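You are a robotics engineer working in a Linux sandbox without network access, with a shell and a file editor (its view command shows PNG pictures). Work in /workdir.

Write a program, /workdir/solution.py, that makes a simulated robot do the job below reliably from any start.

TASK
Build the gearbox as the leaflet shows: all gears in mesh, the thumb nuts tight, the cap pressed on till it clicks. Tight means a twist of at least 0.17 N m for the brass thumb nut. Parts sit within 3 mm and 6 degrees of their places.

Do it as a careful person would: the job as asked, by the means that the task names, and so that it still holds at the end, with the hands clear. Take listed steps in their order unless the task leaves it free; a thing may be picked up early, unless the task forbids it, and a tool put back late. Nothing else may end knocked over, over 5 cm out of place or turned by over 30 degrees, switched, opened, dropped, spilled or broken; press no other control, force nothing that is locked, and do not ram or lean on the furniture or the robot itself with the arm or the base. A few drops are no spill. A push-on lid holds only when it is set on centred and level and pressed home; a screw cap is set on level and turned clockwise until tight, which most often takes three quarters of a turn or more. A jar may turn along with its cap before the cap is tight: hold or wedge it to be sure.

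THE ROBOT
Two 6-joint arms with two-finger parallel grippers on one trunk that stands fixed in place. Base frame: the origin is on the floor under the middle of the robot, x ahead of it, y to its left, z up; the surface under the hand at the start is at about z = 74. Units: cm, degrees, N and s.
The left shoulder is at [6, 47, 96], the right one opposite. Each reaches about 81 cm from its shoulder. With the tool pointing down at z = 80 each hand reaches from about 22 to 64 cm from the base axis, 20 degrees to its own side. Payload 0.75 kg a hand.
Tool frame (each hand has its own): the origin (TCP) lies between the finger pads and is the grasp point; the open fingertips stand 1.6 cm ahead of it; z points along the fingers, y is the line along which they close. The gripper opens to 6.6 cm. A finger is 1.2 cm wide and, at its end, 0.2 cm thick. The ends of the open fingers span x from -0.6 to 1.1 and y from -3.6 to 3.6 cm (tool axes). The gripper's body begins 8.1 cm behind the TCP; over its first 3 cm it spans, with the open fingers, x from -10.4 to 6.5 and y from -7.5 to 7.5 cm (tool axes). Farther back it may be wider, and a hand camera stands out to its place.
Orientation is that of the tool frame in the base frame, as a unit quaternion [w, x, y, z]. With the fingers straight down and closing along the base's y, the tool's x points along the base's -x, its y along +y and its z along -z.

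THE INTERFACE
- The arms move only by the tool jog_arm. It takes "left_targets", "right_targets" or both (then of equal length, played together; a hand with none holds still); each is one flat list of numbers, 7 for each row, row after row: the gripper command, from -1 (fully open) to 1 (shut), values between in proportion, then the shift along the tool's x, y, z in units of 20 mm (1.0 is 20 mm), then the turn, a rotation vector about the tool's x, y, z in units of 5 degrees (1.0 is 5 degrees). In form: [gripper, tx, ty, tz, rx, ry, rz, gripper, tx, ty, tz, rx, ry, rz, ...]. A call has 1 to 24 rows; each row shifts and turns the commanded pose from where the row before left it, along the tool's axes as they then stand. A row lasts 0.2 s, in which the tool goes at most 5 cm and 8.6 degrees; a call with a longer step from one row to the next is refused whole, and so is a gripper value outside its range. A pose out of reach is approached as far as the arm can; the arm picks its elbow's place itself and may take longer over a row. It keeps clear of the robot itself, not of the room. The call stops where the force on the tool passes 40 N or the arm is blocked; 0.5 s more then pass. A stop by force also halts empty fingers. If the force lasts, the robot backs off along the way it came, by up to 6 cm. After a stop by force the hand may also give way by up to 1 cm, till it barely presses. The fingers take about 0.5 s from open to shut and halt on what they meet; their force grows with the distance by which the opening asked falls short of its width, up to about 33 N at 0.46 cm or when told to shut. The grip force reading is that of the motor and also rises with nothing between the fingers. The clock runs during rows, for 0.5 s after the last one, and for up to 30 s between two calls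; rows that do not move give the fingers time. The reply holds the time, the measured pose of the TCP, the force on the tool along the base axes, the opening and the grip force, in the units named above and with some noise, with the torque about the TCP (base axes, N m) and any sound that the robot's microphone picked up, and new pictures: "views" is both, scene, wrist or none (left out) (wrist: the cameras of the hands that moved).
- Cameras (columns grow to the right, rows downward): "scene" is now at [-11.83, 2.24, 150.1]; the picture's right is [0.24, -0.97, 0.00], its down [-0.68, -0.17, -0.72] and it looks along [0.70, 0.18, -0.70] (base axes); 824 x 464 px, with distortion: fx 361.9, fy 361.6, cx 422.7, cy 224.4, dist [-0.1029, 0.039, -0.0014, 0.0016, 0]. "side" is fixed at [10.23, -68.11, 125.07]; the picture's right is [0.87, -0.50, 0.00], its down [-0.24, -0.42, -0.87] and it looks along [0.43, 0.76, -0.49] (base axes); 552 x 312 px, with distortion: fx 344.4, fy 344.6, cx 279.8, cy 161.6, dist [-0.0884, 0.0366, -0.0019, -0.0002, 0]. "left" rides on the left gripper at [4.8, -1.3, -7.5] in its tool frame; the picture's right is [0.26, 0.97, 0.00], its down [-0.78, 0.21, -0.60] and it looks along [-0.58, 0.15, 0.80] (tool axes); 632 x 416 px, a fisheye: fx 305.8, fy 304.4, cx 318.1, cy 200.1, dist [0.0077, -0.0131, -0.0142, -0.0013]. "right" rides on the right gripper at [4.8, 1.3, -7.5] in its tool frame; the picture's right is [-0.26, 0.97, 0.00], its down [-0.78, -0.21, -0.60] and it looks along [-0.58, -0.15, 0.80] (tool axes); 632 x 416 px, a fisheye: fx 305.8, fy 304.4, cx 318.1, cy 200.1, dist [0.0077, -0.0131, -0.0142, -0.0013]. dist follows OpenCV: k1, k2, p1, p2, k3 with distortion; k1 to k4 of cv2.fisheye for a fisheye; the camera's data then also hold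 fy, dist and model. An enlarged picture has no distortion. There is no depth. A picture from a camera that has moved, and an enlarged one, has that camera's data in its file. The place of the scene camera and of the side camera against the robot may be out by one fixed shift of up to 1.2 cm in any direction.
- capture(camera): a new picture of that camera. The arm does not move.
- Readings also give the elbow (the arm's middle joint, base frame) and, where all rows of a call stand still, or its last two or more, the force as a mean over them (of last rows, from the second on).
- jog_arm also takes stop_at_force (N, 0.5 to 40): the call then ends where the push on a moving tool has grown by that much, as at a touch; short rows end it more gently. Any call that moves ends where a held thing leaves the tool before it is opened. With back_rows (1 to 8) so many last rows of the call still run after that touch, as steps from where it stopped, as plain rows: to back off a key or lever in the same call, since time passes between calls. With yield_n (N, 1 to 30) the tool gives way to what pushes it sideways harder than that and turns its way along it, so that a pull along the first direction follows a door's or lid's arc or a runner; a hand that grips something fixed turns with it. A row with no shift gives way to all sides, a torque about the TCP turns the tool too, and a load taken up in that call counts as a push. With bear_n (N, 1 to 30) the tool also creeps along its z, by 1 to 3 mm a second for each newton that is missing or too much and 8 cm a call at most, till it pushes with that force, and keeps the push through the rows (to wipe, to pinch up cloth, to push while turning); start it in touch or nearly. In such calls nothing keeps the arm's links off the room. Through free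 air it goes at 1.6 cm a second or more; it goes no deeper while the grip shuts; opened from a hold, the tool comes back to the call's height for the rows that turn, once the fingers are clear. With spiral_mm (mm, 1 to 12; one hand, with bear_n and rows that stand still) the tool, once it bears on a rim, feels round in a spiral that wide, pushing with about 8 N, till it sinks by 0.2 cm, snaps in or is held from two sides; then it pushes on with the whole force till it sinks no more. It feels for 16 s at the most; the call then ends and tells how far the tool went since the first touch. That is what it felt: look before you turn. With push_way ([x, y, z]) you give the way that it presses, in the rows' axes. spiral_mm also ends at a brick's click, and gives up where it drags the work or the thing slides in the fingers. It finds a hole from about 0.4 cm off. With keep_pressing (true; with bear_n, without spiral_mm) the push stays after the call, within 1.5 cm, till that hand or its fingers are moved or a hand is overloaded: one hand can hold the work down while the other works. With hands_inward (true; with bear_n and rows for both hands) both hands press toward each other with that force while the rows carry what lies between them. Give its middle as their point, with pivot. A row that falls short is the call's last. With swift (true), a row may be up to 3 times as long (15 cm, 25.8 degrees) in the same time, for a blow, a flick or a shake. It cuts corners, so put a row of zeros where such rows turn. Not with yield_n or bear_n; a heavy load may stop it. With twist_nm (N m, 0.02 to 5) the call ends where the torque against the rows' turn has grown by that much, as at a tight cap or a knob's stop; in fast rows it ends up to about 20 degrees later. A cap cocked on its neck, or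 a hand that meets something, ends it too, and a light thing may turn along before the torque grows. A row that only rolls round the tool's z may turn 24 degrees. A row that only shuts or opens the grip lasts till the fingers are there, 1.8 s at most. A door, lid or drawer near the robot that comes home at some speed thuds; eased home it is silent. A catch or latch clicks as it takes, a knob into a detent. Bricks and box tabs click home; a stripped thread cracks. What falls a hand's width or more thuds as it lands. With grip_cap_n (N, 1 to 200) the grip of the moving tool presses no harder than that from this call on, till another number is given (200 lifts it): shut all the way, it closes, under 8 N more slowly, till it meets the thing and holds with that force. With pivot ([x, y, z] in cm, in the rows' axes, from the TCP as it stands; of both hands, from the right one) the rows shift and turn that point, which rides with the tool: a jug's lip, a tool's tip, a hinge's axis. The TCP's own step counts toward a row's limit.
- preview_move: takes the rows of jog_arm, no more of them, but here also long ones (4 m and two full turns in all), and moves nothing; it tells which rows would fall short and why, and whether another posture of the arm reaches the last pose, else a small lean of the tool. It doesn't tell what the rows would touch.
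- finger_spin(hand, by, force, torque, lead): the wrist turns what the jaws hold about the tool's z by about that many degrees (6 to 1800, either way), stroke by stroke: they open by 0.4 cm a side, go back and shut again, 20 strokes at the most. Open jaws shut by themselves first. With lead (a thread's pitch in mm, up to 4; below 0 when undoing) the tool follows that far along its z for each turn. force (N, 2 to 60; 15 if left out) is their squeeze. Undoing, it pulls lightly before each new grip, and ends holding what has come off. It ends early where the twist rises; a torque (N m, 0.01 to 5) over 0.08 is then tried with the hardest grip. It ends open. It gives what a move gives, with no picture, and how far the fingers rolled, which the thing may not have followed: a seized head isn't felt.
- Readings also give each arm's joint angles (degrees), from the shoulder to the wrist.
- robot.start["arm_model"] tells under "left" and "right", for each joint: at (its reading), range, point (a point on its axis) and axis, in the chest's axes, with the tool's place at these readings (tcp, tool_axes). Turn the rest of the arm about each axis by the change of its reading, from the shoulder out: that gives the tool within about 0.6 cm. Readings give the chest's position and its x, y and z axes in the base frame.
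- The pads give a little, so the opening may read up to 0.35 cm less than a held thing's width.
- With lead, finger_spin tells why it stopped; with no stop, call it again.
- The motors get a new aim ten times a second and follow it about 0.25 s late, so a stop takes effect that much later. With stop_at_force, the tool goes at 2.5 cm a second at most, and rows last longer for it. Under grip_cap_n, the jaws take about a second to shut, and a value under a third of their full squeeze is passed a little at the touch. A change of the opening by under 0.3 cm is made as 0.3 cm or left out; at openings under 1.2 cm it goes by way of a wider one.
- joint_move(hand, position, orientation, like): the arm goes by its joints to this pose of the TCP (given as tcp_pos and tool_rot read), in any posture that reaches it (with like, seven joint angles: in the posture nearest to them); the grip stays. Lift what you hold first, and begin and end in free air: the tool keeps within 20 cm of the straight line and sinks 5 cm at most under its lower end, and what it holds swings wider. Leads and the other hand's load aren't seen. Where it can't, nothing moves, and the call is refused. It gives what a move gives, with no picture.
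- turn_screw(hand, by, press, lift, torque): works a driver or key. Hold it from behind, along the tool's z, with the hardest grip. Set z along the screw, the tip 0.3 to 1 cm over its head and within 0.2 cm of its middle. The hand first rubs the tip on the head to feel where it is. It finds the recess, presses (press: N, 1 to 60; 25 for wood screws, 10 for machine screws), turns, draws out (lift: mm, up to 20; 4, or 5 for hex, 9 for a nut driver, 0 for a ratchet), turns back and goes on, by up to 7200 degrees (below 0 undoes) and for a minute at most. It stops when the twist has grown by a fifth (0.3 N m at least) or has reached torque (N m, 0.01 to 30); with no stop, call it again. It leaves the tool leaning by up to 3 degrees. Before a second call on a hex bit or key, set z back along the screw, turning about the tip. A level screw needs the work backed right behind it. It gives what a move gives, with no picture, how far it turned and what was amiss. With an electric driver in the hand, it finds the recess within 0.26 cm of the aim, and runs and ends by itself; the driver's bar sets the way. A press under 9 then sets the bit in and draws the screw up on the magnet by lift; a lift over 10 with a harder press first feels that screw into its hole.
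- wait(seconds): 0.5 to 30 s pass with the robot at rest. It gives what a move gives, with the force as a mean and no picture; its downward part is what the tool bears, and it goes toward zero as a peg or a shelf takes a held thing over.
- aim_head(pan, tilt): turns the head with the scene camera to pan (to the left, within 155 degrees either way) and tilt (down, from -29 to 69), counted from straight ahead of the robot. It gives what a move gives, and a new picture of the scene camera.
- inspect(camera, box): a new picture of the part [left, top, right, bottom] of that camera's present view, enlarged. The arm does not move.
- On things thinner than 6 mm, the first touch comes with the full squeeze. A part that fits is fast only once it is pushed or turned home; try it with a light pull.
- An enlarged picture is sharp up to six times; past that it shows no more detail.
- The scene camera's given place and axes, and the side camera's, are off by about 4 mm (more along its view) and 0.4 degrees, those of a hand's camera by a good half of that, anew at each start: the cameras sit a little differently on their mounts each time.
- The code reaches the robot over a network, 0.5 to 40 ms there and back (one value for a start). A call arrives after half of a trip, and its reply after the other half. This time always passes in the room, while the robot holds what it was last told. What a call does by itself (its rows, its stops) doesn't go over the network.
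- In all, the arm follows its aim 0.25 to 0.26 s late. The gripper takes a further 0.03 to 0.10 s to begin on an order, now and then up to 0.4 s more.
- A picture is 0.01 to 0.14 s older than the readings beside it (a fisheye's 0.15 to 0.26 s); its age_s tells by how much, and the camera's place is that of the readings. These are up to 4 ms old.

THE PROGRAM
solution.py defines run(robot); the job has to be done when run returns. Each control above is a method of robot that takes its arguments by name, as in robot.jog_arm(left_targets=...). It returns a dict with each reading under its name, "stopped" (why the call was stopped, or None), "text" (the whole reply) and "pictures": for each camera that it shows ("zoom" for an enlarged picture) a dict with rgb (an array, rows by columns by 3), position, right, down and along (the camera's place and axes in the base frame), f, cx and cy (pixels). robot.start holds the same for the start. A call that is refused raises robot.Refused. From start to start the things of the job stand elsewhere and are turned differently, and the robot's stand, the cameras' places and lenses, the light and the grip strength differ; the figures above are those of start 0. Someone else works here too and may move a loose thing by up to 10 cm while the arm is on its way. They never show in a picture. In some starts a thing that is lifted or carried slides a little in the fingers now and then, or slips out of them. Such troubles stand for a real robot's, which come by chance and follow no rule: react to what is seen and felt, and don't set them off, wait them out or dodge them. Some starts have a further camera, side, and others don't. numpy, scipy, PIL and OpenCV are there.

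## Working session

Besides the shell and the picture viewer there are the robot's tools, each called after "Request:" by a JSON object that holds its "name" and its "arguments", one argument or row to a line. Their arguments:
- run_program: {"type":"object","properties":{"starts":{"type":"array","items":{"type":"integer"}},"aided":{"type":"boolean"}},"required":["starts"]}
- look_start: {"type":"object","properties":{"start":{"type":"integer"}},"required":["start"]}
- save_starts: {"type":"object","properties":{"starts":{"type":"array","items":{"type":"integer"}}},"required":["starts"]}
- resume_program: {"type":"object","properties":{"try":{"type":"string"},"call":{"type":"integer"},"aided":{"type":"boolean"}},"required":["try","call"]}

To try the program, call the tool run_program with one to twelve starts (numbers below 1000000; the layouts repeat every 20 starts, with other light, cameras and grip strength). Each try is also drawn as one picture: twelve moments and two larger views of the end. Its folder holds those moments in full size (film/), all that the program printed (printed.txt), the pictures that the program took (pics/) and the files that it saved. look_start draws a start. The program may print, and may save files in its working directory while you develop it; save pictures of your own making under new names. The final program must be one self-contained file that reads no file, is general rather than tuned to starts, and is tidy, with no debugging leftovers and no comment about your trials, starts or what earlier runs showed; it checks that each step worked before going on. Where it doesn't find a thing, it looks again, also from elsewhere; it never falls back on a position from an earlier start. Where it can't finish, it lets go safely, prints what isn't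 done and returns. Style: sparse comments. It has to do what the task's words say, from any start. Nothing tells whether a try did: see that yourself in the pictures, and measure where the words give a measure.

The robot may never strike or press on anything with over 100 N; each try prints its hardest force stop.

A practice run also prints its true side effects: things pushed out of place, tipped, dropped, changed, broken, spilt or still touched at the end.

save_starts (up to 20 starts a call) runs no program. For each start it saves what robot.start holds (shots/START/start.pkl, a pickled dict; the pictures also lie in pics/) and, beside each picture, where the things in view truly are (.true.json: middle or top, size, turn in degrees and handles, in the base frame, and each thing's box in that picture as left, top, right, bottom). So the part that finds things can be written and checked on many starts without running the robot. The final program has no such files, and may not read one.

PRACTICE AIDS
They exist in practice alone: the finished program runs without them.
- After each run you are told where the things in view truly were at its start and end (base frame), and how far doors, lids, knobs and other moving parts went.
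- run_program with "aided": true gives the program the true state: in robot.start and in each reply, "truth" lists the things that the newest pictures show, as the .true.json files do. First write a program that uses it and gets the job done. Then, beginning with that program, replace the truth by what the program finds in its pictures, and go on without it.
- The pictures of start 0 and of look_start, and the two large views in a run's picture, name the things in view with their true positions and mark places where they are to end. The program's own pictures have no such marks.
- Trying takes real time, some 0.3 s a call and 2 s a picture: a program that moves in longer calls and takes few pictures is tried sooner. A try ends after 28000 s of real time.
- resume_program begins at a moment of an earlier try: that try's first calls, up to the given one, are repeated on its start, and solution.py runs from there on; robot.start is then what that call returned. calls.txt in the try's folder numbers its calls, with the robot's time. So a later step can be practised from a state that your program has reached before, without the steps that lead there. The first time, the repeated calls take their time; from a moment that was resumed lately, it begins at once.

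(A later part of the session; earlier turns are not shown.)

```bash
cd /workdir && sed -n 990,1500p solution.py | cut -c1-130 | head -c 29500
```

```text
Plan = namedtuple('Plan', 'cost arm hand width target')


def grips(kind):
    """Where the fingertips may take a part, as poses in its frame; they close along y."""
    if kind == 'ring':
        return [pose(5.885 * heading(a) + 0.45 * Z, yaw=a + side) for a in range(5, 360, 10) for side in (90, -90)]
    if kind == 'cover':
        return [pose(2.5 * heading(a) + 1.3 * Z, yaw=a + side) for a in (0, 120, 240) for side in (0, 180)]
    if kind == 'crank':
        return [pose(0.15 * Z, yaw=side + a) for side in (0, 180) for a in (0, 15, -15)]
    height = dict(bearing=0.05, planet=1.35, sun=3.4, nut=0.25, cap=0.25)[kind]
    return [pose(height * Z, yaw=a) for a in range(0, 360, 15)]


def holds(kind):
    """The grips of a part, each with its width and a surcharge; the crank's knob serves where its hub is hemmed in."""
    knob = [(T, 1.48, 4) for T in turns(pose((5, 0, 1.9)), 0) if kind == 'crank']
    return [(grip, WIDTHS[kind], 0) for grip in grips(kind)] + knob


def depth(shape, grip):
    """How far the fingertips come down beside a part on their last, slanting stretch."""
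    near = np.linalg.norm(shape.points[:, :2] - grip[:2, 3], axis=1) < 1.5
    return min(shape.points[near, 2].max() - grip[2, 3], 1.8)


def hand_on(grip, lean):
    return grip @ pose(0.4 * abs(np.sin(np.radians(lean))) * Z, tool_down(0, lean)) @ pose(-PINCH)


def hand_across(point, yaw, lean):
    """The tool's pose for holding a fallen part with the fingertips a little past `point`."""
    return pose(point, tool_down(yaw, lean)) @ pose(0.45 * Z - PINCH)


def tool_yaw(T):
    return bearing_of(T[:3, 1]) - 90


def turns(T, period):
    return [T @ pose(yaw=a) for a in range(0, 360, period or 15)]


def effort(distance):
    """Roughly how awkward it is to work that far from a shoulder."""
    return (np.maximum(distance - 52, 0) / 8) ** 2 + np.maximum(distance - 63, 0) ** 2 / 2


def cheapest(option):
    return option[0]


def outside(outline, points):
    """How far points lie outside the convex hull of an outline, seen from above."""
    sides = ConvexHull(outline[:, :2]).equations
    return (points[:, :2] @ sides[:, :2].T + sides[:, 2]).max(1)


class Part:
    """A part and its pose: on the table while loose, on the base once fitted."""

    def __init__(self, kind, T):
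        self.kind, self.T, self.origin, self.shape = kind, T, T, SHAPES[kind]

    @property
    def place(self):
        return self.T[:3, 3]

    @property
    def middle(self):
        return apply(self.T, self.shape.middle + Z * self.shape.height / 2)

    @property
    def points(self):
        return apply(self.T, self.shape.points[::3])


class Bench:
    """What lies where, and how the arms get about, look, take and let go."""

    def __init__(self, robot):
        self.robot = robot
        self.arms = [Arm(robot, 'left'), Arm(robot, 'right')]
        self.arms[0].partner, self.arms[1].partner = self.arms[::-1]
        self.loose, self.fitted, self.shunned, self.dropped = [], [], [], set()
        self.clutter = self.strip = np.zeros((0, 3))
        self.rig = self.busy = self.top = self.load = self.pending = self.seat = self.head_error = self.errand = None

    @property
    def table(self):
        return self.rig.base[2, 3]

    @property
    def assembly(self):
        return alone('base') + [(part.shape, part.T) for part in self.fitted]

    @property
    def landmarks(self):
        """The assembly, with only those edges that keep their places on the base."""
        return alone('base') + [(LANDMARKS[part.kind], part.T) for part in self.fitted]

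    def of_kind(self, kind):
        return [part for part in self.fitted if part.kind == kind]

    def tilts(self, kind):
        """The ways, other than upright, in which parts of a kind may lie by now."""
        return TOPPLES[kind].tilts if kind in self.dropped and kind in TOPPLES else ()

    def assembly_points(self):
        return np.vstack([apply(self.rig.base @ T, shape.points[::2]) for shape, T in self.assembly])

    def surroundings(self, skip=None):
        return np.vstack([PLATFORM, self.clutter] + [part.points for part in self.loose if part is not skip])

    def obstacles(self, skip=None):
        pending = [apply(self.rig.base, self.pending.points)] if self.pending and not skip else []
        return np.vstack([self.assembly_points(), self.surroundings(skip)] + pending)

    def rest_pose(self, arm):
        return pose((20, np.sign(arm.chain.shoulder[1]) * 40, 105), tool_down(0))

    def use(self, arm):
        """Clears the other arm out of the way."""
        if self.busy not in (None, arm):
            self.travel(self.busy, self.rest_pose(self.busy))
        self.busy = arm

    def start(self):
        """Finds the base, learns the errors of both arms on it and surveys the table."""
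        for arm in self.arms:
            arm.jump(self.rest_pose(arm))
        self.busy = None
        for aim in HEAD_AIMS:
            view = panorama(self.robot, *aim)
            found = Chart(view, TABLE).find('base', 1)
            if found:
                break
        else:
            raise Setback('the base is not to be seen')
        self.rig = Rig(self.arms, found[0])
        for arm in self.arms:
            self.calibrate(arm)
        self.use(None)
        view = panorama(self.robot, *aim)
        self.head_error = self.rig.base @ inv(self.find_base(view).T)
        self.survey(view)

    def calibrate(self, arm):
        self.use(arm)
        arm.grip, middle, seen = -0.3, self.rig.base[:3, 3] + Z, 0
        azimuth = arm.azimuth(middle)
        for turn, lean in [(0, 25), (35, 24), (-35, 24), (0, 6)] * 2:
            poses = [pose(middle - back * heading(azimuth + 0.6 * turn) + 14 * Z, tool_down(azimuth + turn, lean))
                     for back in range(7, 30)]
            arm.move(min(poses, key=lambda T: arm.stretch(T) > 56))
            seen += self.rig.see_base(arm, arm.look(middle, 11), self.assembly) is not None
            if seen == 4:
                break
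        else:
            raise Setback('the hand camera does not find the base')
        arm.open(2.4)
        self.rig.see_fingers(arm, arm.look(apply(arm.tool, (0.3, 0, 0.5)), 3.2))

    def find_base(self, view):
        """Fits the base, with what is on it, to a picture of the head camera."""
        base, sigma = self.rig.base, [1, 1, 1 if self.head_error is None else 0.1, 0.3, 0.3, 5]

        def around(T, turn, reach):
            guesses = [T @ pose(yaw=a) for a in range(-turn, turn + 1, 3)]
            return view.crop(T[:3, 3], 12 + reach).locate(self.assembly, guesses, reach, sigma, level=True, keep=6)

        near, far = around(base, 3, 2.5), around(base, 60, 12)
        if max(near.support, far.support) < 0.45:
            far = best_of(around(pose((x, y, 0)) @ base, 90, 8) for x in (-13, 0, 13) for y in (-26, -13, 0, 13, 26))
        if far.support > near.support + 0.05:
            far = best_of([far, around(far.T, 180, 2.5)])
        return far if far.support > near.support + 0.05 else near

    def survey(self, view=None, aim=HEAD_AIMS[0]):
        """Finds the base and all that lies loose on the table."""
        if view is None:
            self.use(None)
            view = panorama(self.robot, *aim)
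        view.T = self.head_error @ view.T
        fit = self.find_base(view)
        moved = difference(fit.T, self.rig.base)
        if fit.support > 0.3 and (norm(moved[:2]) > 0.7 or abs(moved[5]) > 2):
            self.rig.state[30:] += moved[[0, 1, 2, 5]] * (1, 1, 0, 1)
            self.rig.loosen(0.5, 2)
        chart, self.loose = Chart(view, self.table), []
        taken = [(self.rig.base[:3, 3], 7.5)]
        for kind, count in COUNTS.items():
            count -= len(self.of_kind(kind))
            for T in chart.find(kind, count, PEDESTAL * (kind == 'bearing'), taken, self.tilts(kind)) if count else []:
                self.loose.append(Part(kind, T))
                taken.append((T[:3, 3], min(SHAPES[kind].radius, 2) + 0.5))
        known = [self.assembly_points()] + [part.points for part in self.loose]
        stand = [np.r_[p, self.table] for part in self.loose if part.kind == 'bearing' for p in circle(2.3, part.place, 8)]
        if len(stand) > len(self.strip):
            self.strip = np.array(stand)
        if self.top is None:
            self.top = chart.raster([np.vstack(known)], 0)
        area = chart.raster([np.vstack([chart.cells[self.top] + (0, y) for y in (0, 22)])], 1)
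        self.clutter = chart.clutter(known + [self.strip], area)
        self.chart = chart

    def clearance(self, T, solids, points):
        near = points[np.abs(points[:, :2] - T[:2, 3]).max(1) < 20]
        P = apply(inv(T), near[near[:, 2] > min(apply(T, s.corners)[:, 2].min() for s in solids) - 0.05])
        return min(solid.distance(P).min() for solid in solids) if len(P) else 9.0

    def strain(self, arm, T, gap, points):
        """How awkward a pose of the tool is: far out, twisted, close to things or like one that has just failed."""
        stretch = arm.stretch(T)
        if stretch > 59 or abs(wrap(tool_yaw(T) - arm.azimuth(T[:3, 3]))) > 140:
            return np.inf
        swivel, bend, roll = arm.chain.wrist(T)
        if swivel > 75 or bend < 13 or roll > 150:
            return np.inf
        room = self.clearance(T, hand_solids(round(gap, 1)), points)
        posture = max(stretch - 53, 0) ** 2 / 8 + (max(25 - bend, 0) / 8) ** 2 + (swivel / 90) ** 2 + 0.3 * (roll / 90) ** 2
        failed = sum(max(1.6 - norm(rotvec(inv(T) @ S)) / 25, 0) for other, S in self.shunned
                     if other is arm and norm(S[:3, 3] - T[:3, 3]) < 6.5)
        return posture + failed + 0.3 * max(1.5 - room, 0) + 8 * max(0.45 - room, 0) + 25 * max(0.12 - room, 0)

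    def plan(self, part, targets):
        """The least awkward way to take a part and to bring it to one of the target poses."""
        points, known = self.obstacles(part), {}

        def strain(arm, T, gap):
            key = (arm.side, gap, np.rint(T * 50 + 0.123).astype(int).tobytes())
            if key not in known:
                known[key] = self.strain(arm, T, gap, points)
            return known[key]

        best = Plan(np.inf, None, None, None, None)
        for arm, lean, (grip, width, surcharge) in product(self.arms, LEANS, holds(part.kind)):
            hand = hand_on(grip, lean)
            first = surcharge + 0.6 * (lean / 20) ** 2 + strain(arm, part.T @ hand, width + 1.3)
            first += 4 * max(depth(part.shape, grip) * abs(arm.slope(part.place) @ (part.T @ hand)[:3, 1]) - 0.65, 0)
            for target in targets if first < best.cost else []:
                cost = first + strain(arm, target @ hand, width + 0.7)
                if cost < best.cost:
                    best = Plan(cost, arm, hand, width, target)
        return best

    def travel(self, arm, goal):
        """Up, across and down to `goal`, no higher than needed."""
        start, points, self.errand = arm.tool, self.obstacles(self.load), (arm, goal)
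        solids = hand_solids(round(max(arm.gap, 3.3 * (1 - arm.grip)), 1))
        if self.load:
            edges = self.load.shape.points
            solids = solids + [Solid(apply(arm.held, np.vstack([edges, edges * (1, 1, 0)])[::3]))]
        a, b = (wrap(tool_yaw(T) - arm.azimuth(T[:3, 3])) for T in (start, goal))
        swing = b - a + wrap(arm.azimuth(goal[:3, 3]) - arm.azimuth(start[:3, 3]))
        untwisted = pose(goal[:3, 3], rot(-swing * Z) @ goal[:3, :3])
        way = []
        for share in np.linspace(0, 1, 4 * int(max(norm(goal[:3, 3] - start[:3, 3]) / 3.4, abs(swing) / 7.2)) + 5):
            T = between(start, untwisted, share)
            way.append(pose(T[:3, 3], rot(share * swing * Z) @ T[:3, :3]))
        for level in min(start[2, 3], goal[2, 3]) + np.arange(0, 30, 1.0):
            raised = [pose(max(level - T[2, 3], 0) * Z) @ T for T in way]
            if all(self.clearance(pose(-1.4 * Z) @ T, solids, points) > 0.9 for T in raised[::-1]):
                break
        arm.move(raised[0], *raised[::4], goal)

    def see_base(self, arm, others=()):
        self.rig.loosen(0.3, 1.5)
        view = arm.look(self.rig.base[:3, 3] + 2.5 * Z, 7.5)
        support = self.rig.see_base(arm, view, self.landmarks, others)
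        if support is None:
            raise Setback('the base is not where it was')
        return view

    def spot(self, arm, part):
        """Measures a loose part with the hand camera."""
        shape, period = part.shape, PERIODS[part.kind]
        view = arm.look(apply(part.T, shape.middle + Z * shape.height / 2), max(shape.radius, shape.height / 2) + 1.6)
        guesses = [part.T @ pose(yaw=a) for a in (np.arange(-12, 13, 2) if period else [0])]
        if part.kind == 'bearing':
            head = self.chart.view
            guesses = [pose(head.on_level(head.project(part.place), self.table + foot)) for foot in (0, PEDESTAL)]
        sigma = [0.5, 0.5, 0.15, 0.3, 0.3, 4 if period else 0.01]
        fit = view.locate(alone(part.kind), guesses, 1.5, sigma, level=True, keep=4)
        if fit.support < 0.4:
            raise Setback(f'the {part.kind} is not where it was')
        part.T = pose(fit.T[:3, 3], yaw=yaw_of(fit.T))

    def take(self, arm, goal, width, height=1.1):
        """Brings the tool down to `goal` and closes the fingers on something that wide."""
        for _ in range(2):
            arm.line_up(goal, PINCH, 0.09, height)
            if -0.3 < arm.dip(goal, PINCH, 0.2, -0.05) < 0.4:
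                break
        if arm.over(goal, PINCH) > 0.4:
            raise Setback('the fingers do not get down')
        arm.shut()
        if not -0.5 < arm.gap - width < 0.35:
            raise Setback('the fingers missed')

    def pick(self, part, plan):
        arm, width = plan.arm, plan.width
        self.use(arm)
        roomy = self.clearance(part.T @ plan.hand, hand_solids(round(width + 2.2, 1)), self.obstacles(part)) > 0.6
        arm.grip = 1 - (width + (2.2 if roomy else 1.3)) / 3.3
        self.travel(arm, pose(4.5 * Z) @ part.T @ plan.hand)
        self.spot(arm, part)
        self.take(arm, part.T @ plan.hand, width, np.clip(part.shape.layers[0].z1 + 0.5, 1.2, 1.9))
        self.grasped(plan, part)
        arm.move(pose(2.5 * Z) @ arm.tool, pace=1.5)

    def grasped(self, plan, part):
        plan.arm.held = inv(plan.arm.tool) @ part.T
        plan.arm.held[1, 3] = inv(plan.hand)[1, 3]
        self.load = part

    def in_hand(self, arm):
        """Measures how the load sits in the fingers."""
        kind, shape = self.load.kind, self.load.shape
        middle = apply(arm.tool @ arm.held, shape.middle + Z * shape.height / 2)
        view = arm.look(middle, max(shape.radius, shape.height / 2) + 0.8)
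        swings = [(0, a, 0) for a in (-8, -4, 0, 4, 8)] + [(a, 0, 0) for a in (-6, -3, 3, 6)]
        guesses = [arm.tool @ pose(PINCH, rot(swing)) @ pose(-PINCH) @ arm.held for swing in swings]
        guesses += [arm.tool @ arm.held @ pose(yaw=a) for a in (-12, -8, -4, 4, 8, 12) if PERIODS[kind]]
        sigma = [0.2, 0.2, 0.15, 3, 3, 4 if PERIODS[kind] else 0.01]
        fit = view.locate(alone(kind), guesses, 0.6, sigma, keep=5)
        if fit.support < 0.47:
            swings = self.rig.random.normal(size=(300, 3)) * (4, 14, 6)
            guesses = [arm.tool @ pose(PINCH, rot(swing)) @ pose(-PINCH) @ arm.held for swing in swings]
            other = view.locate(alone(kind), guesses, 1.2, np.multiply(sigma, 2), keep=15)
            fit = other if other.support > fit.support + 0.04 else fit
        if fit.support < 0.35:
            raise Setback(f'the {kind} has slipped')
        turn = yaw_of(inv(arm.tool @ arm.held) @ fit.T)
        arm.held = inv(arm.tool) @ fit.T @ pose(yaw=wrap(turn, PERIODS[kind] or 1) - turn)

    def release(self, arm):
        self.load = None
        arm.relax()
        arm.open(arm.gap + 1.0)
        arm.rise(4.5)

    def put_down(self, arm, T):
        part = self.load
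        self.travel(arm, pose(2 * Z) @ T @ inv(arm.held))
        with suppress(Setback):
            self.in_hand(arm)
        if tilt_of(arm.tool @ arm.held) > 6:
            arm.move(pose(2 * Z) @ T @ inv(arm.held), pace=1.5)
        arm.lower(pose(-0.1 * Z) @ T @ inv(arm.held), arm.held[:3, 3], 6, 0.6, np.inf)
        rest = arm.tool @ arm.held
        part.T = pose(np.r_[rest[:2, 3], self.table], yaw=yaw_of(rest))
        self.release(arm)

    def free_spots(self, part, goal, keep_off=(), count=5):
        """Bare places from which a part is easily brought to `goal`, the best first, as a cost and the poses that fit."""
        chart, shape, cells = self.chart, part.shape, self.chart.cells.reshape(-1, 2)
        room = cKDTree(np.vstack([self.obstacles(part), self.strip])[:, :2]).query(cells, distance_upper_bound=5)[0]
        room = np.min([room] + [outside(outline, cells) for outline in keep_off], 0).reshape(chart.SIZE)
        usable = cv2.erode(np.uint8(chart.bare), np.ones((5, 5), np.uint8))
        usable &= cv2.dilate(np.uint8(self.top), np.ones((25, 25), np.uint8))
        room = np.where(usable, room, 0)
        spots = chart.cells[::4, ::4][room[::4, ::4] > 1.2]
        ways = [pose(yaw=yaw_of(part.T) + a) @ pose(-shape.middle) for a in range(0, 360, 15)]
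        outline = shape.points[ConvexHull(shape.points[:, :2]).vertices] - shape.middle
        area = np.vstack([outline * k for k in (0.35, 0.7, 1)]) + shape.middle
        rooms = np.array([chart.at(room, spots[:, None] + apply(T, area)[:, :2]).min(1) for T in ways])
        there = np.min([effort(np.maximum(arm.distance(spots), arm.distance(part.place))) for arm in self.arms], 0)
        onward = np.min([effort(np.maximum(arm.distance(spots), arm.distance(goal))) for arm in self.arms], 0)
        cost = there + onward + np.maximum(4.5 - rooms.max(0), 0) ** 2 / 5 + np.maximum(28 - spots[:, 0], 0) / 4
        cost += np.linalg.norm(spots - part.place[:2], axis=1) / 40
        best, chosen = [], []
        for k in np.argsort(cost):
            if rooms[:, k].max() > 1.0 and len(best) < count and all(norm(spots[k] - other) > 3 for other in chosen):
                least, spot = max(1.0, min(rooms[:, k].max() - 1, 2.5)), pose(np.r_[spots[k], self.table])
                best.append((cost[k], [spot @ T for T, r in zip(ways, rooms[:, k]) if r > least]))
                chosen.append(spots[k])
        return best

    def relay(self, part, goal, keep_off=()):
        """Sets a part down where it is out of the way and in easy reach."""
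        options = [(cost, self.plan(part, targets)) for cost, targets in self.free_spots(part, goal, keep_off)]
        cost, plan = min([(cost + plan.cost, plan) for cost, plan in options], key=cheapest, default=(np.inf, None))
        if cost > 30:
            return False
        self.pick(part, plan)
        self.put_down(plan.arm, plan.target)
        return True

    def park(self, arm):
        """Sets the load down on the nearest bare place."""
        part, points = self.load, self.obstacles(self.load)
        origin, part.T = pose(np.r_[part.origin[:2, 3], self.table], yaw=yaw_of(part.origin)), arm.tool @ arm.held
        spots = self.free_spots(part, self.rig.base[:3, 3])
        spots.append((20 * (part.kind == 'bearing') + 2, turns(origin, PERIODS[part.kind])))
        cost, T = min([(cost + self.strain(arm, T @ inv(arm.held), arm.gap + 1, points), T)
                       for cost, targets in spots for T in targets], key=cheapest)
        if cost == np.inf:
            raise Setback(f'there is no place for the {part.kind}')
        self.put_down(arm, T)
        self.pending = None

    def see_fallen(self, arm, part, tilts, reach):
        """Measures how a part lies and gives its tilt."""
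        middle = np.r_[part.middle[:2], self.table]
        view = arm.look(middle + Z, 5.5)
        tilt, fit = view.locate_fallen(part.kind, middle, reach, tilts)
        if fit.support < 0.33:
            raise Setback(f'the {part.kind} is not where it was')
        part.T = fit.T
        return tilt

    def look_over(self, part):
        """Brings a hand over a part that may have toppled and gives its tilt."""
        over, points = np.r_[part.middle[:2], self.table + 8.5], self.obstacles()
        options = []
        for arm, turn, lean in product(self.arms, (0, 40, -40), LEANS + (40,)):
            T = hand_on(pose(over, yaw=arm.azimuth(over) + turn), lean)
            options.append((self.strain(arm, T, 5, points) + (lean / 20) ** 2 + (arm is not self.busy), arm, T))
        cost, arm, T = min(options, key=cheapest)
        if cost > 30:
            raise Setback(f'the {part.kind} is out of reach')
        self.use(arm)
        arm.grip = -0.5
        self.travel(arm, T)
        return self.see_fallen(arm, part, (0,) + self.tilts(part.kind), 3)

    def waist(self, kind, T):
        point = apply(T, TOPPLES[kind].waist)
        return np.r_[point[:2], max(point[2], self.table + 0.75)]

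    def plan_turn(self, part, tilt):
        """How to take a fallen part with the hand leaning one way and to set it down leaning the other."""
        kind, points, gap = part.kind, self.obstacles(part), TOPPLES[part.kind].width + 1.3
        yaws = [bearing_of(part.T[:3, 2]) + 90 * np.sign(tilt)] if tilt % 180 else range(0, 360, 30)
        targets = [(cost, T) for cost, ways in self.free_spots(part, self.rig.base[:3, 3], count=12) for T in ways[::2]]
        options, waist = [], self.waist(kind, part.T)
        for arm, side in product(self.arms, (90, -90)):
            sense = -np.sign(tilt * side)
            takes = [(self.strain(arm, hand_across(waist, yaw + side, lean), gap, points), yaw + side, lean)
                     for yaw in yaws for lean in range(-35, 46, 10)]
            for last in (45, 35, 25) if sense > 0 else (-35, -25, -15):
                left = {lean: tilt + np.sign(side) * (last - lean) for _, _, lean in takes}
                first, yaw, lean = min([(c + abs(left[lean]) / 4, y, lean) for c, y, lean in takes], key=cheapest)
                for cost, T in targets if first < np.inf else []:
                    rest = pose(apply(T, part.shape.middle), T[:3, :3]) @ lying(kind, left[lean])
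                    there = self.waist(kind, rest), yaw_of(T) + side
                    cost += first + self.strain(arm, hand_across(*there, last), gap, points)
                    if abs(left[lean]) > 40 and cost < np.inf:
                        cost += min(self.strain(arm, hand_across(*there, 5 - 40 * sense), gap, points), 8)
                    options.append((cost, arm, yaw, lean, hand_across(*there, last)))
        return min(options, key=cheapest, default=[np.inf] * 5)

    def turn_over(self, part, tilt):
        cost, arm, yaw, lean, goal = self.plan_turn(part, tilt)
        if cost > 70:
            raise Setback(f'the {part.kind} cannot be set upright')
        kind, width = part.kind, TOPPLES[part.kind].width
        self.use(arm)
        arm.grip = 1 - (width + 1.8) / 3.3
        self.travel(arm, hand_across(self.waist(kind, part.T) + 4.5 * Z, yaw, lean))
        self.see_fallen(arm, part, [tilt], 1.2)
        self.take(arm, hand_across(self.waist(kind, part.T), yaw, lean), width, 1.9)
        arm.held, self.load, above = inv(arm.tool) @ part.T, part, self.waist(kind, part.T) + 5 * Z
        try:
            arm.move(hand_across(above, yaw, lean), hand_across(above, yaw, np.clip(lean, 0, 15)), pace=1.5)
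            self.travel(arm, pose(2.5 * Z) @ goal)
            arm.lower(pose(-0.1 * Z) @ goal, PINCH, 3, 0.6, np.inf)
        finally:
            part.T = arm.tool @ arm.held
            self.release(arm)

    def set_upright(self, part):
        """Makes sure that a part stands, if one of its kind has been dropped."""
        if not self.tilts(part.kind):
            return
        for _ in range(6):
            tilt = self.look_over(part)
            if not tilt:
                part.T = part.origin = pose(part.place, yaw=yaw_of(part.T))
                return
            self.turn_over(part, tilt)
        raise Setback(f'the {part.kind} does not stand')

    def back_off(self, arm, carrying):
        with suppress(Setback):
            arm.relax()
        if arm is self.busy and not carrying and arm.grip > 0.9:
            with suppress(Setback):
                arm.open(arm.gap + 0.8)
        away = (arm is not self.busy) * 4 * heading(bearing_of(arm.tool[:3, 3] - self.rig.base[:3, 3]))
        for pace in (1.5, 4.5, 4.5) if arm.tool[2, 3] < self.table + 14 else ():
            with suppress(Setback):
                arm.move(pose(max(pace - 0.2, 0) * Z) @ arm.tool, pose(6 * Z + away) @ arm.tool, pace=pace)
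                break

    def withdraw(self):
        """Empties both hands and takes them away from the work, wherever they are."""
        for arm in sorted(self.arms, key=lambda arm: arm is self.busy):
            carrying = arm is self.busy and self.load is not None and arm.gap > WIDTHS[self.load.kind] / 2
            if arm is self.busy and self.load and not carrying:
                self.dropped.add(self.load.kind)
                self.load = None
            if self.rig and (carrying or norm(arm.tool[:3, 3] - self.rest_pose(arm)[:3, 3]) > 4):
                self.back_off(arm, carrying)
                if carrying:
                    self.park(arm)
                with suppress(Setback):
                    self.travel(arm, self.rest_pose(arm))
            arm.jump(self.rest_pose(arm))
```

```bash
cd /workdir && sed -n 1478,1790p solution.py
```

```text
        if arm is self.busy and not carrying and arm.grip > 0.9:
            with suppress(Setback):
                arm.open(arm.gap + 0.8)
        away = (arm is not self.busy) * 4 * heading(bearing_of(arm.tool[:3, 3] - self.rig.base[:3, 3]))
        for pace in (1.5, 4.5, 4.5) if arm.tool[2, 3] < self.table + 14 else ():
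            with suppress(Setback):
                arm.move(pose(max(pace - 0.2, 0) * Z) @ arm.tool, pose(6 * Z + away) @ arm.tool, pace=pace)
                break

    def withdraw(self):
        """Empties both hands and takes them away from the work, wherever they are."""
        for arm in sorted(self.arms, key=lambda arm: arm is self.busy):
            carrying = arm is self.busy and self.load is not None and arm.gap > WIDTHS[self.load.kind] / 2
            if arm is self.busy and self.load and not carrying:
                self.dropped.add(self.load.kind)
                self.load = None
            if self.rig and (carrying or norm(arm.tool[:3, 3] - self.rest_pose(arm)[:3, 3]) > 4):
                self.back_off(arm, carrying)
                if carrying:
                    self.park(arm)
                with suppress(Setback):
                    self.travel(arm, self.rest_pose(arm))
            arm.jump(self.rest_pose(arm))
        self.busy = None


# The seat's height on the base; over it, where a part meets its guide, counts as entered, is let go and counts as home;
# how far it may stray on the way down; the opening and the height on the part for pressing it home.
Fitting = namedtuple('Fitting', 'seat entry entered release home stray press_gap press_height')
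FITTINGS = dict(bearing=Fitting(1.33, 1.42, 1.1, 0.55, 0.17, 0.5, 1.25, 0.7),
                ring=Fitting(1.2, 2.5, 0.6, 0, 0.17, 0.6, 0.0, 1.19),
                planet=Fitting(1.3, 1.15, 0.45, 0, 0.23, 0.27, 1.2, 2.3),
                sun=Fitting(1.3, 1.25, 0.45, 0, 0.23, 0.25, 0.0, 7.2),
                cover=Fitting(2.5, 2.95, 1.6, 0, 0.17, 0.6, 3.0, 2.2),
                nut=Fitting(4.7, 1.15, 0.85, 0.55, 0.3, 0.27, 0, 0),
                crank=Fitting(6.7, 1.05, 0.45, 0, 0.3, 0.5, 1.8, 0.95),
                cap=Fitting(7.7, 0.8, 0.55, 0.3, 0.05, 0.45, 0.7, 1.3))
FOOTPRINT = [np.c_[box(*limits), np.zeros(4)] for limits in ((-7.1, 7.1, -7.1, 7.1), (-10.1, -7, -2, 2))]
STEPS = ['bearing'] * 4 + ['ring'] + ['planet'] * 3 + ['sun', 'cover'] + ['nut'] * 3 + ['crank', 'cap']
PUSH_FITS = ('bearing', 'cap')
TIGHT, PITCH, NUT_GAP = 0.17, 0.1, 3.05


def leading_corner(T):
    """The point of the fingertips that touches first when the tool comes down at the pose T."""
    return PINCH - 0.5 * X * np.clip(T[2, 0] / 0.09, -1, 1)


def sweep(arm, stud, stroke):
    """Points around the space that a hand over `stud` takes up while it rolls between the two angles of `stroke`."""
    motor = polar(13.5, arm.azimuth(stud) - np.linspace(stroke[0] - 22, stroke[1] + 22, 30))
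    rings = [(circle(r, n=48), z) for r, z in ((5, 4), (7, 6), (10, 8), (10, 10.5), (10, 13), (9, 16), (9, 19), (9, 23))]
    return stud + np.array([np.r_[p, z] for ring, z in rings + [(motor, z) for z in (10, 13, 16, 19)] for p in ring])


class Job(Bench):
    """The steps of the leaflet."""
    phase, clicks, station = 30, 0, None

    @property
    def heard(self):
        return sum(arm.clicks for arm in self.arms)

    def swept(self, station):
        return [np.vstack([apply(self.rig.base, outline), apply(station, outline)]) for outline in FOOTPRINT]

    def in_the_way(self, station):
        areas = self.swept(station)
        return [part for part in self.loose if min(outside(area, part.points).min() for area in areas) < 1.2]

    def choose_station(self, anew):
        """A place for the base between the arms, where every stud can be reached from straight above."""
        base, fixed, options = self.rig.base, np.vstack([self.strip, self.clutter]), []
        front = self.chart.cells[self.top][:, 0].min()
        for place in [base[:3, 3]] + [(x, y, self.table) for x in range(32, 46) for y in range(-12, 13)]:
            station = pose(place, base[:3, :3])
            studs = np.min([arm.distance(apply(station, np.c_[STUDS, np.zeros(3)])) for arm in self.arms], 0)
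            cost = 0.5 * effort(studs + 7).sum() + max(studs.max() - 56, 0) ** 2 + min(3 * max(abs(place[1]) - 2, 0), 15)
            shift = norm(station[:3, 3] - base[:3, 3])
            if anew and shift < 2:
                continue
            far = [arm.distance(station[:3, 3]) for arm in self.arms]
            for part in self.loose:
                direct = min(effort(max(d, arm.distance(part.place))) for d, arm in zip(far, self.arms))
                cost += 0.4 * min(direct, 2.5 + effort(min(far)))
            cost += 10 * max(0.8 - min(outside(area, fixed).min() for area in self.swept(station)), 0)
            cost += sum(1.2 + 0.5 * part.shape.radius for part in self.in_the_way(station))
            options.append((cost + 3 * max(front + 6 - place[0], 0) + 0.08 * shift + 3.0 * (shift > 0), station))
        return min(options, key=cheapest)[1]

    def drag(self, station):
        """Tows the base by the post that leads the way or by the sun's shaft, or part of the way by its tab."""
        base, near, others = self.rig.base, self.obstacles(), self.surroundings()
        way = station[:3, 3] - base[:3, 3]
        handles = [(pose(np.r_[p, 2.2], yaw=a), 1.29, 1.0) for p in STUDS for a in range(0, 360, 15)]
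        handles += [(pose((-9.6, 0, 1.8), yaw=a), 0.85, min(1, 4 / norm(way))) for a in (90, -90)]
        handles += [(sun.T @ grip, WIDTHS['sun'], 1.0) for sun in self.of_kind('sun') for grip in turns(pose(4.6 * Z), 0)]
        options = []
        for grip, width, share in handles:
            lever = base[:3, :3] @ grip[:3, 3]
            skew = abs(np.cross(lever, way)[2]) / norm(way) / 4 + (lever @ way < -norm(way))
            for arm in self.arms:
                for lean in LEANS + (35, 40):
                    hand = hand_on(grip @ pose(lean / 60 * X), lean)
                    cost = skew + 0.4 * (lean / 20) ** 2 + self.strain(arm, base @ hand, width + 1.3, near)
                    if cost < 30:
                        cost += self.strain(arm, pose(share * way) @ base @ hand, width + 1.0, others)
                        options.append((cost, arm, hand, width, min(share, 7 / norm(way)) if lean > 14 else share))
        if not options:
            raise Setback('the base is out of reach')
        cost, arm, hand, width, share = min(options, key=cheapest)
        self.use(arm)
        arm.grip = 1 - (width + 1.3) / 3.3
        self.travel(arm, pose(5.5 * Z) @ base @ hand)
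        self.see_base(arm)
        self.take(arm, self.rig.base @ hand, width)
        held, goal = inv(arm.tool) @ self.rig.base, pose(share * way) @ arm.tool
        self.rig.loosen(0.5, 5)
        try:
            arm.move(goal, pace=1.0)
            for _ in range(2):
                arm.shift((apply(goal, PINCH) - apply(arm.tool, PINCH)) * (1, 1, 0), 2)
        finally:
            self.rig.state[30:32] = (arm.tool @ held)[:2, 3]
        self.release(arm)
        self.see_base(arm)

    def place_base(self, anew=False):
        for _ in range(12):
            station = self.choose_station(anew)
            if norm(station[:3, 3] - self.rig.base[:3, 3]) < 0.1:
                self.station = station[:3, 3]
                return
            blockers = self.in_the_way(station)
            for part in sorted(blockers, key=lambda part: -part.shape.height):
                self.set_upright(part)
                if not self.relay(part, station[:3, 3], self.swept(station)):
                    raise Setback(f'there is no place for the {part.kind}')
            if not blockers:
                self.drag(station)
                anew = False
            self.survey()
        raise Setback('the base does not get within reach')

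    def seats(self, kind):
        """The poses on the base that the next part of this kind may take."""
        places, yaw, period = [(0, 0)], 0, PERIODS[kind]
        if kind == 'bearing':
            places = PINS
        elif kind == 'planet':
            places, yaw = PINS[1:], 15 - 3 * yaw_of(self.of_kind('ring')[0].T)
        elif kind == 'sun':
            phases = [15 - yaw_of(planet.T) for planet in self.of_kind('planet')]
            yaw, period = phases[0] + np.mean([wrap(phase - phases[0], 30) for phase in phases]), 30
        elif kind == 'cover':
            yaw = 30
        elif kind == 'nut':
            places = STUDS
        elif kind in ('crank', 'cap'):
            sun = self.of_kind('sun')[0].T
            places, yaw, period = [apply(sun, 6.5 * Z)[:2]], yaw_of(sun) + self.phase, 60 if kind == 'crank' else 0
        vacant = [p for p in places if all(norm(part.place[:2] - p) > 1 for part in self.of_kind(kind))]
        return [T for p in vacant for T in turns(pose(np.r_[p, FITTINGS[kind].seat], yaw=yaw), period)]

    def fetch(self, kind):
        """Picks up the next part of a kind and holds it over its seat. Gives the arm and that seat."""
        targets = [self.rig.base @ seat for seat in self.seats(kind)]
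        for aim in HEAD_AIMS:
            if not any(part.kind == kind for part in self.loose):
                self.survey(aim=aim)
        parts = [part for part in self.loose if part.kind == kind]
        if not parts:
            raise Setback(f'no {kind} is to be seen')
        part = min(parts, key=lambda part: norm(part.place - self.rig.base[:3, 3]))
        self.set_upright(part)
        goal = min(targets, key=lambda T: norm(T[:3, 3] - part.place))[:3, 3]
        for bound in (3.5, 7, 12, np.inf):
            plan = self.plan(part, targets)
            if plan.cost < bound + 2 * (kind == 'ring') or bound == np.inf or not self.relay(part, goal):
                break
        if plan.cost > 15:
            raise Setback(f'the {kind} is out of reach')
        seat = inv(self.rig.base) @ plan.target
        self.pick(part, plan)
        clear = FITTINGS[kind].entry + 2.4
        if kind in ('ring', 'cover', 'crank'):
            clear = max(clear, self.height() - seat[2, 3] + 1.5)
        self.travel(plan.arm, pose(clear * Z) @ plan.target @ inv(plan.arm.held))
        return plan.arm, seat

    def height(self):
        return max(T[2, 3] + shape.height for shape, T in self.assembly)

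    def measure(self, view, part, extra=(), lifts=()):
        """Fits a part that is on the base, perhaps lifted or cocked, to the picture. Gives the share of its edges found."""
        base, period = self.rig.base, PERIODS[part.kind]
        others = [(shape, base @ T) for shape, T in self.assembly if T is not part.T] + list(extra)

        def best(guesses, *sigma):
            fits = [view.refine(alone(part.kind), T, sigma + (5 if period else 0.01,), others) for T in guesses]
            return max(fits, key=lambda fit: fit.support)

        raised = [base @ pose(lift * Z) @ part.T for lift in lifts or [0]]
        sways = [0.24 * heading(a) for a in range(0, 360, 60) if part.kind in ('crank', 'cap')]
        turned = [pose(yaw=a) for a in (np.linspace(-1, 1, 5) * min(0.4 * period, 12) if period else [0])]
        guesses = [T @ turn for T in raised for turn in turned] + [T @ pose(sway) for T in raised for sway in sways]
        play = 0.1 if sways else 0.05
        fit = best(guesses, play, play, 0.5 if lifts else 0.03, 30 * play, 30 * play)
        if lifts and fit.support < 0.5:
            cocked = [pose(R=rot(tilt * heading(a))) for tilt in (3.5, 8, 16) for a in range(0, 360, 60)]
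            other = best([T @ tilt for T in raised for tilt in cocked], 0.08, 0.08, 0.5, 4, 4)
            fit = other if other.support > fit.support + 0.04 else fit
        if fit.support > 0.3:
            part.T = inv(base) @ fit.T
        return fit.support

    def see_shaft(self):
        """Measures where the top of the sun's shaft is and, while it is bare, how its hexagon is turned."""
        sun, = self.of_kind('sun')
        self.revisit(Part('cap', pose(apply(sun.T, 6.4 * Z))))
        self.see_base(self.busy)
        T, shaft = self.rig.base @ sun.T, [(SHAFT, pose(-5.4 * Z))]
        cranks = [(crank.shape, self.rig.base @ crank.T) for crank in self.of_kind('crank')]
        view = self.busy.look(apply(T, 6.3 * Z), 2.0)
        guesses = [T @ pose(5.4 * Z, yaw=a) for a in ([0] if cranks else range(0, 60, 5))]
        fit = view.locate(shaft, guesses, 0.7, [0.1, 0.1, 0.03, 1, 1, 5], cranks, level=True, keep=6)
        if fit.support > 0.3:
            top = inv(self.rig.base) @ fit.T
            sun.T = pose(np.r_[apply(top, Z)[:2], FITTINGS['sun'].seat], yaw=yaw_of(top))

    def aim(self, arm, seat):
        """Looks at the load and the base. Gives the load's seat and the tool's pose for it."""
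        kind = self.load.kind
        self.in_hand(arm)
        load = [(self.load.shape, arm.tool @ arm.held)]
        view = self.see_base(arm, load)
        for mate in self.of_kind(dict(planet='ring', sun='planet').get(kind)):
            self.measure(view, mate, load)
        seat = min(self.seats(kind), key=lambda T: norm(difference(T, seat) * np.repeat([20, 1], 3)))
        goal = self.rig.base @ seat @ inv(arm.held)
        if tilt_of(inv(arm.tool) @ goal) > 12 and self.strain(arm, goal, arm.gap + 0.7, self.obstacles(self.load)) > 12:
            raise Setback(f'the {kind} has turned in the fingers')
        return seat, goal

    def draw_back(self, arm, height):
        """Lifts the load off the base. A push fit that brings the base along is set down again, and False is given."""
        low = arm.tool
        arm.relax()
        arm.rise(height)
        try:
            if self.load.kind in PUSH_FITS:
                self.see_base(arm, [(self.load.shape, arm.tool @ arm.held)])
        except Setback:
            arm.lower(low, arm.held[:3, 3], 6, 0.6, np.inf)
            return False
        return True

    def insert(self, arm, seat):
        """Lowers the load onto its seat, drawing back and aiming anew where it does not enter."""
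        kind = self.load.kind
        fitting = FITTINGS[kind]
        for tried in range(7):
            above, stray = arm.tool, fitting.stray + 0.01 * tried
            seat, goal = self.aim(arm, seat)
            foot, entry = arm.held[:3, 3], fitting.entry * Z
            if kind == 'cover' and tried % 2 == 0:
                entry = entry + self.rig.base[:3, :2] @ self.of_kind('sun')[0].place[:2] * 0.7
            elif kind == 'planet':
                entry = entry - self.rig.base[:3, :2] @ seat[:2, 3] * 0.015
            arm.line_up(pose(entry) @ goal, foot, 0.05)
            arm.dip(pose(entry) @ goal, foot, 0.08, 0.25)
            force, stride = (9, 0.3) if fitting.release else (6, 0.4)
            with suppress(Setback):
                arm.lower(pose(fitting.release * Z) @ goal, foot, force, stride, stray)
            if arm.over(goal, foot) < fitting.entered and (arm.beside(goal, foot) < stray or not fitting.release):
                return seat
            self.phase += 20 * (kind == 'crank')
            if not self.draw_back(arm, above[2, 3] - arm.tool[2, 3]):
                return seat
        raise Setback(f'the {kind} does not go in')

    def press(self, arm, part, seat, beyond):
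        """Presses a part home with the fingertips."""
        fitting, turned = FITTINGS[part.kind], pose(R=arm.tool[:3, :3])
        corner = leading_corner(turned)
        goal = pose(apply(self.rig.base @ seat, fitting.press_height * Z)) @ turned @ pose(-corner)
        lift = part.place[2] - seat[2, 3]
        arm.open(fitting.press_gap)
        self.travel(arm, pose(max(lift + 2.5, 4.5 * (part.kind == 'cover')) * Z) @ goal)
        arm.line_up(pose(lift * Z) @ goal, corner, 0.07)
        arm.dip(pose(lift * Z) @ goal, corner, 0.1, 0.05)
        with suppress(Setback):
            if arm.lower(pose(-beyond * Z) @ goal, corner, 27, 0.15, 0.28) < 0.15 and self.heard == self.clicks:
                arm.push(goal, corner, 18)
        arm.relax()
        arm.rise(4.5)

    def check(self, arm, part, seat):
        """How far a part that has been let go stands above its seat; infinite if it is not there."""
        view, last = self.see_base(arm, [(part.shape, self.rig.base @ part.T)]), part.T
        part.T = seat.copy()
        support = self.measure(view, part, lifts=list(np.arange(0, FITTINGS[part.kind].entry + 0.2, 0.25)))
        if support < 0.3:
            part.T = last
            return np.inf
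        return part.place[2] - seat[2, 3]

    def way_in(self, helper, arm, stud):
        """How the free hand gets onto the ring: the cost, a pose outside, the pose there and the other's stroke."""
        options = []
        for spot in apply(self.rig.base, np.c_[repeated(polar(5.95, np.array([60, 80, 100, 120])), 3), np.full(12, 2.4)]):
            for way in helper.azimuth(spot) + np.arange(-75, 76, 15) if norm(spot - stud) > 6.5 else []:
                for lean, roll in product((30, 38, 46, 54), range(-150, 151, 30)):
```

```bash
cd /workdir && sed -n 1790,2040p solution.py; diff bak/solution_053.py solution.py | grep -c '^[<>]'
```

```text
                for lean, roll in product((30, 38, 46, 54), range(-150, 151, 30)):
                    touch = pose(spot, tool_down(way, lean)) @ pose(yaw=roll)
                    touch = touch @ pose(-leading_corner(touch))
                    low = min(apply(touch, solid.corners)[:, 2].min() for solid in PALM) - self.table
                    back = pose(7 * Z + 5 * (spot - stud) / norm(spot - stud)) @ touch
                    options.append((max(3 - low, 0) ** 2 + lean / 40, back, touch))
        best = (np.inf, None, None, None)
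        for length in (167, 143, 119, 95):
            stroke = (-160, length - 160) if arm.side == 'left' else (160 - length, 160)
            points = np.vstack([self.obstacles(), sweep(arm, stud, stroke)])
            for cost, back, touch in options:
                cost += (167 - length) / 70
                for T in (pose(0.5 * Z) @ touch, pose(2 * Z) @ touch, back):
                    cost += self.strain(helper, T, 0, points) if cost < best[0] else 0
                if cost < best[0]:
                    best = cost, back, touch, stroke
        return best

    def steady(self, helper, back, touch):
        """Holds the base down with the free hand."""
        helper.grip, corner = 1.0, leading_corner(touch)
        self.travel(helper, back)
        helper.line_up(touch, corner, 0.12, 0.7)
        helper.dip(touch, corner, 0.15, 0)
        if helper.lower(pose(-0.6 * Z) @ touch, corner, 9, 0.3) < 0.1:
            raise Setback('the free hand missed the ring')

    def run_down(self, arm, stroke, due, level, twist):
        """Turns the nut stroke by stroke, gently toward the end, until it resists. Gives the turn that is still due."""
        while due > -720:
            arm.regrip(stroke[0], NUT_GAP)
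            sunk = level - arm.tool[2, 3]
            if abs(arm.gap - WIDTHS['nut']) > 0.35 or sunk > 0.55:
                raise Setback('the fingers lost the nut')
            try:
                arm.jog(arm.roll_rows(stroke[1], 23.9 if due > 520 else 8), twist_nm=twist)
            except Setback as stop:
                if 'torque' not in str(stop):
                    raise
                return due - (arm.q[5] * arm.chain.hand_of_roll - stroke[0])
            due -= np.ptp(stroke)
            if abs(sunk) > 0.15:
                arm.shift(np.clip(sunk, -0.25, 0.25) * Z)
        return due

    def wring(self, arm):
        """Turns the nut on in small steps until it is well tight. Gives the twist that it bore."""
        idle, torques = np.mean([arm.creep(2) for _ in range(4)]), [0]
        arm.shut()
        for _ in range(15):
            torques.append(arm.creep(3) - idle)
            twist = np.mean(sorted(torques)[-2:])
            if twist > TIGHT + 0.08 or twist > max(TIGHT + 0.04, torques[-1] + 0.08):
                break
        gripped = abs(arm.gap - WIDTHS['nut']) < 0.35
        arm.open(NUT_GAP)
        if not gripped:
            raise Setback('the fingers lost the nut')
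        return twist

    def access(self, nut, seat):
        """The cost, the hand that turns, the one that holds, the latter's two poses and the stroke."""
        stud, points, options = (self.rig.base @ seat)[:3, 3], self.obstacles(nut), []
        for arm, helper in (self.arms, self.arms[::-1]):
            cost = self.strain(arm, pose(stud + (0.7 + TIP) * Z, tool_down(arm.azimuth(stud))), NUT_GAP, points)
            if cost < 10:
                more, *way = self.way_in(helper, arm, stud)
                options.append((cost + more, arm, helper, *way))
        return min(options, key=cheapest, default=[np.inf] * 6)

    def tighten(self, nut, seat):
        """Screws a nut home with one hand while the other holds the base."""
        cost, arm, helper, back, touch, stroke = self.access(nut, seat)
        if cost > 22:
            self.place_base(anew=True)
            raise Setback('the hands could not get at the nut')
        planned, lift = self.rig.base, max(nut.place[2] - seat[2, 3], 0)
        stud = (planned @ seat)[:3, 3]
        around = pose(stud + (max(lift + 0.2, 0.7) + TIP) * Z, tool_down(arm.azimuth(stud))) @ pose(-0.1 * X)
        self.use(arm)
        arm.grip = 1 - (NUT_GAP + 0.5) / 3.3
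        self.travel(arm, pose(4.5 * Z) @ around)
        self.see_base(arm)
        moved = self.rig.base @ inv(planned)
        self.take(arm, moved @ around, WIDTHS['nut'], 1.6)
        arm.relax()
        arm.regrip(np.mean(stroke), NUT_GAP)
        self.steady(helper, moved @ back, moved @ touch)
        pressing, due = helper.command, lift / PITCH * 360
        for tried in range(6):
            if tried or lift > 0.05:
                due = self.run_down(arm, stroke, due, (moved @ around)[2, 3], 0.09 + 0.015 * tried) - 45
            arm.open(NUT_GAP)
            if arm.tool[2, 3] - TIP < stud[2] + 0.45:
                arm.move(pose(0.5 * Z) @ arm.tool)
            helper.send([pressing])
            arm.jog(arm.roll_rows(np.mean(stroke) - 30))
            twist = self.wring(arm)
            if twist > TIGHT + 0.04 or due < -720:
                break
        helper.relax()
        helper.move(pose(1.5 * Z) @ helper.tool, moved @ back)
        self.travel(helper, self.rest_pose(helper))
        arm.rise(4.5)
        arm.jog(arm.roll_rows(0))
        if self.check(arm, nut, seat) > FITTINGS['nut'].home or twist < TIGHT + 0.04:
            raise Setback('the nut is not tight')
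        print(f'nut tightened to {twist:.2f} N m')
        self.withdraw()

    def revisit(self, part):
        """Brings a hand over a part that has been put on the base."""
        there = self.rig.base @ part.T
        plan = self.plan(Part(part.kind, there), [there])
        if plan.arm is None:
            raise Setback(f'the {part.kind} is out of reach')
        self.use(plan.arm)
        plan.arm.grip = 1 - (plan.width + 1.3) / 3.3
        self.travel(plan.arm, pose(4.5 * Z) @ there @ plan.hand)
        return plan

    def deposit(self, arm, seat):
        self.clicks, self.seat, self.pending = self.heard, seat, Part(self.load.kind, seat)
        self.pending.origin = self.load.origin
        self.seat = self.insert(arm, seat)
        self.pending.T = inv(self.rig.base) @ arm.tool @ arm.held
        self.loose.remove(self.load)
        self.release(arm)

    def retake(self, part, plan):
        """Lifts a part that has not found its seat."""
        self.take(plan.arm, pose(0.2 * Z) @ self.rig.base @ part.T @ plan.hand, plan.width, 1.8)
        self.grasped(plan, Part(part.kind, self.rig.base @ part.T))
        self.load.origin = part.origin
        if not self.draw_back(plan.arm, FITTINGS[part.kind].entry + 2):
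            self.release(plan.arm)
            raise Setback(f'the {part.kind} sticks')
        self.loose.append(self.load)

    def fit(self, kind):
        """Puts the next part of a kind on the base, unless one is there already, and brings it home."""
        entered, home = FITTINGS[kind].entered, FITTINGS[kind].home
        if sum(part.kind == kind for part in self.loose + self.fitted) == COUNTS[kind]:
            self.pending = None
        if norm(self.rig.base[:3, 3] - self.station) > 6:
            self.place_base()
        if self.pending is None:
            if kind in ('cover', 'crank', 'cap'):
                self.see_shaft()
            self.deposit(*self.fetch(kind))
        else:
            plan = self.revisit(self.pending)
            if self.check(plan.arm, self.pending, self.seat) > entered + 0.25:
                self.retake(self.pending, plan)
                self.deposit(plan.arm, self.seat)
        arm, part, seat = self.busy, self.pending, self.seat
        lift = self.check(arm, part, seat)
        if lift > entered + 0.25:
            raise Setback(f'the {kind} is not on its seat')
        if kind == 'nut':
            self.tighten(part, seat)
        else:
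            for beyond in (-0.05, 0, 0.1, 0.2, 0.3):
                if lift == np.inf or (self.heard > self.clicks if kind == 'cap' else lift < home):
                    break
                self.press(arm, part, seat, beyond)
                lift = self.check(arm, part, seat)
            if lift > home + 0.08 and not (kind == 'cap' and self.heard > self.clicks):
                raise Setback(f'the {kind} does not go home')
        self.fitted.append(part)
        self.pending = None

    def ease_over(self, side):
        """Pushes the cap past the middle from that side with the shut fingers, and lets it back slowly."""
        frame, points = pose(FITTINGS['cap'].seat * Z, yaw=side), self.obstacles()
        options = []
        for arm, turn, lean in product(self.arms, (90, -90, 75, -75, 105, -105), LEANS):
            hand = hand_on(pose((2.0, 0, 0.7), yaw=turn), lean)
            cost = self.strain(arm, self.rig.base @ frame @ hand, 0, points) + (lean / 20) ** 2 + 4 * abs(hand[1, 1])
            options.append((cost, arm, hand))
        cost, arm, hand = min(options, key=cheapest)
        if cost > 20:
            raise Setback('the cap is out of reach')
        self.use(arm)
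        arm.grip = 1.0
        self.travel(arm, pose(4.5 * Z) @ self.rig.base @ frame @ hand)
        self.see_base(arm)
        frame = self.rig.base @ frame
        arm.line_up(frame @ hand, PINCH, 0.09, 1.3)
        arm.dip(frame @ hand, PINCH, 0.12, -0.05)
        for _ in range(12):
            out, _, up = apply(inv(frame) @ arm.tool, PINCH)
            more = out + 0.48 * up - 1.42
            if more < 0.04:
                break
            arm.shift(-min(0.6 * more + 0.03, 0.25) * frame[:3, 0])
        arm.move(pose(Z + 0.4 * frame[:3, 0]) @ arm.tool, pace=0.06)
        arm.rise(3.5)

    def straighten(self):
        """Sets the shaft upright where it has tipped over within its play."""
        cap, = self.of_kind('cap')
        self.revisit(cap)
        for tried in range(5):
            cap.T = pose(FITTINGS['cap'].seat * Z)
            if self.measure(self.see_base(self.busy), cap) < 0.4:
                raise Setback('the cap is not on its seat')
            if norm(cap.place[:2]) < 0.15 + 0.015 * tried:
                return
            self.ease_over(bearing_of(cap.place))
        raise Setback('the shaft leans')

    def attempt(self, step, *kinds):
        """Does a step, and after a setback clears the hands, looks anew and tries again; later also for toppled parts."""
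        self.shunned = []
        for tried in range(10):
            try:
                self.dropped.update(kinds if tried > 2 else ())
                if tried:
                    self.withdraw()
                    if self.head_error is not None:
                        self.survey()
                return step(*kinds)
            except (Setback, self.robot.Refused, ValueError) as setback:
                print('setback:', setback)
                self.shunned += [self.errand] if self.errand else []
        raise Setback('it failed again and again')

    def build(self):
        self.attempt(self.start)
        self.attempt(self.place_base)
        for kind in STEPS:
            self.attempt(self.fit, kind)
        self.attempt(self.straighten)


def run(robot):
    job = Job(robot)
    try:
        job.build()
        print('the gearbox is built')
    except Exception as reason:
        print(f'not done ({reason}):', ', '.join(STEPS[len(job.fitted):]) or 'setting the shaft upright')
    finally:
        with suppress(Setback, robot.Refused):
            job.withdraw()
162
```

```bash
cd /workdir && cp solution.py bak/solution_057.py && rm -rf bak/src_057 && cp -r src bak/src_057 && grep -n -i -E "truth|dbg|open\(.*\.(pkl|json|png)|pickle|imwrite" solution.py
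```

```text
(no output)
```

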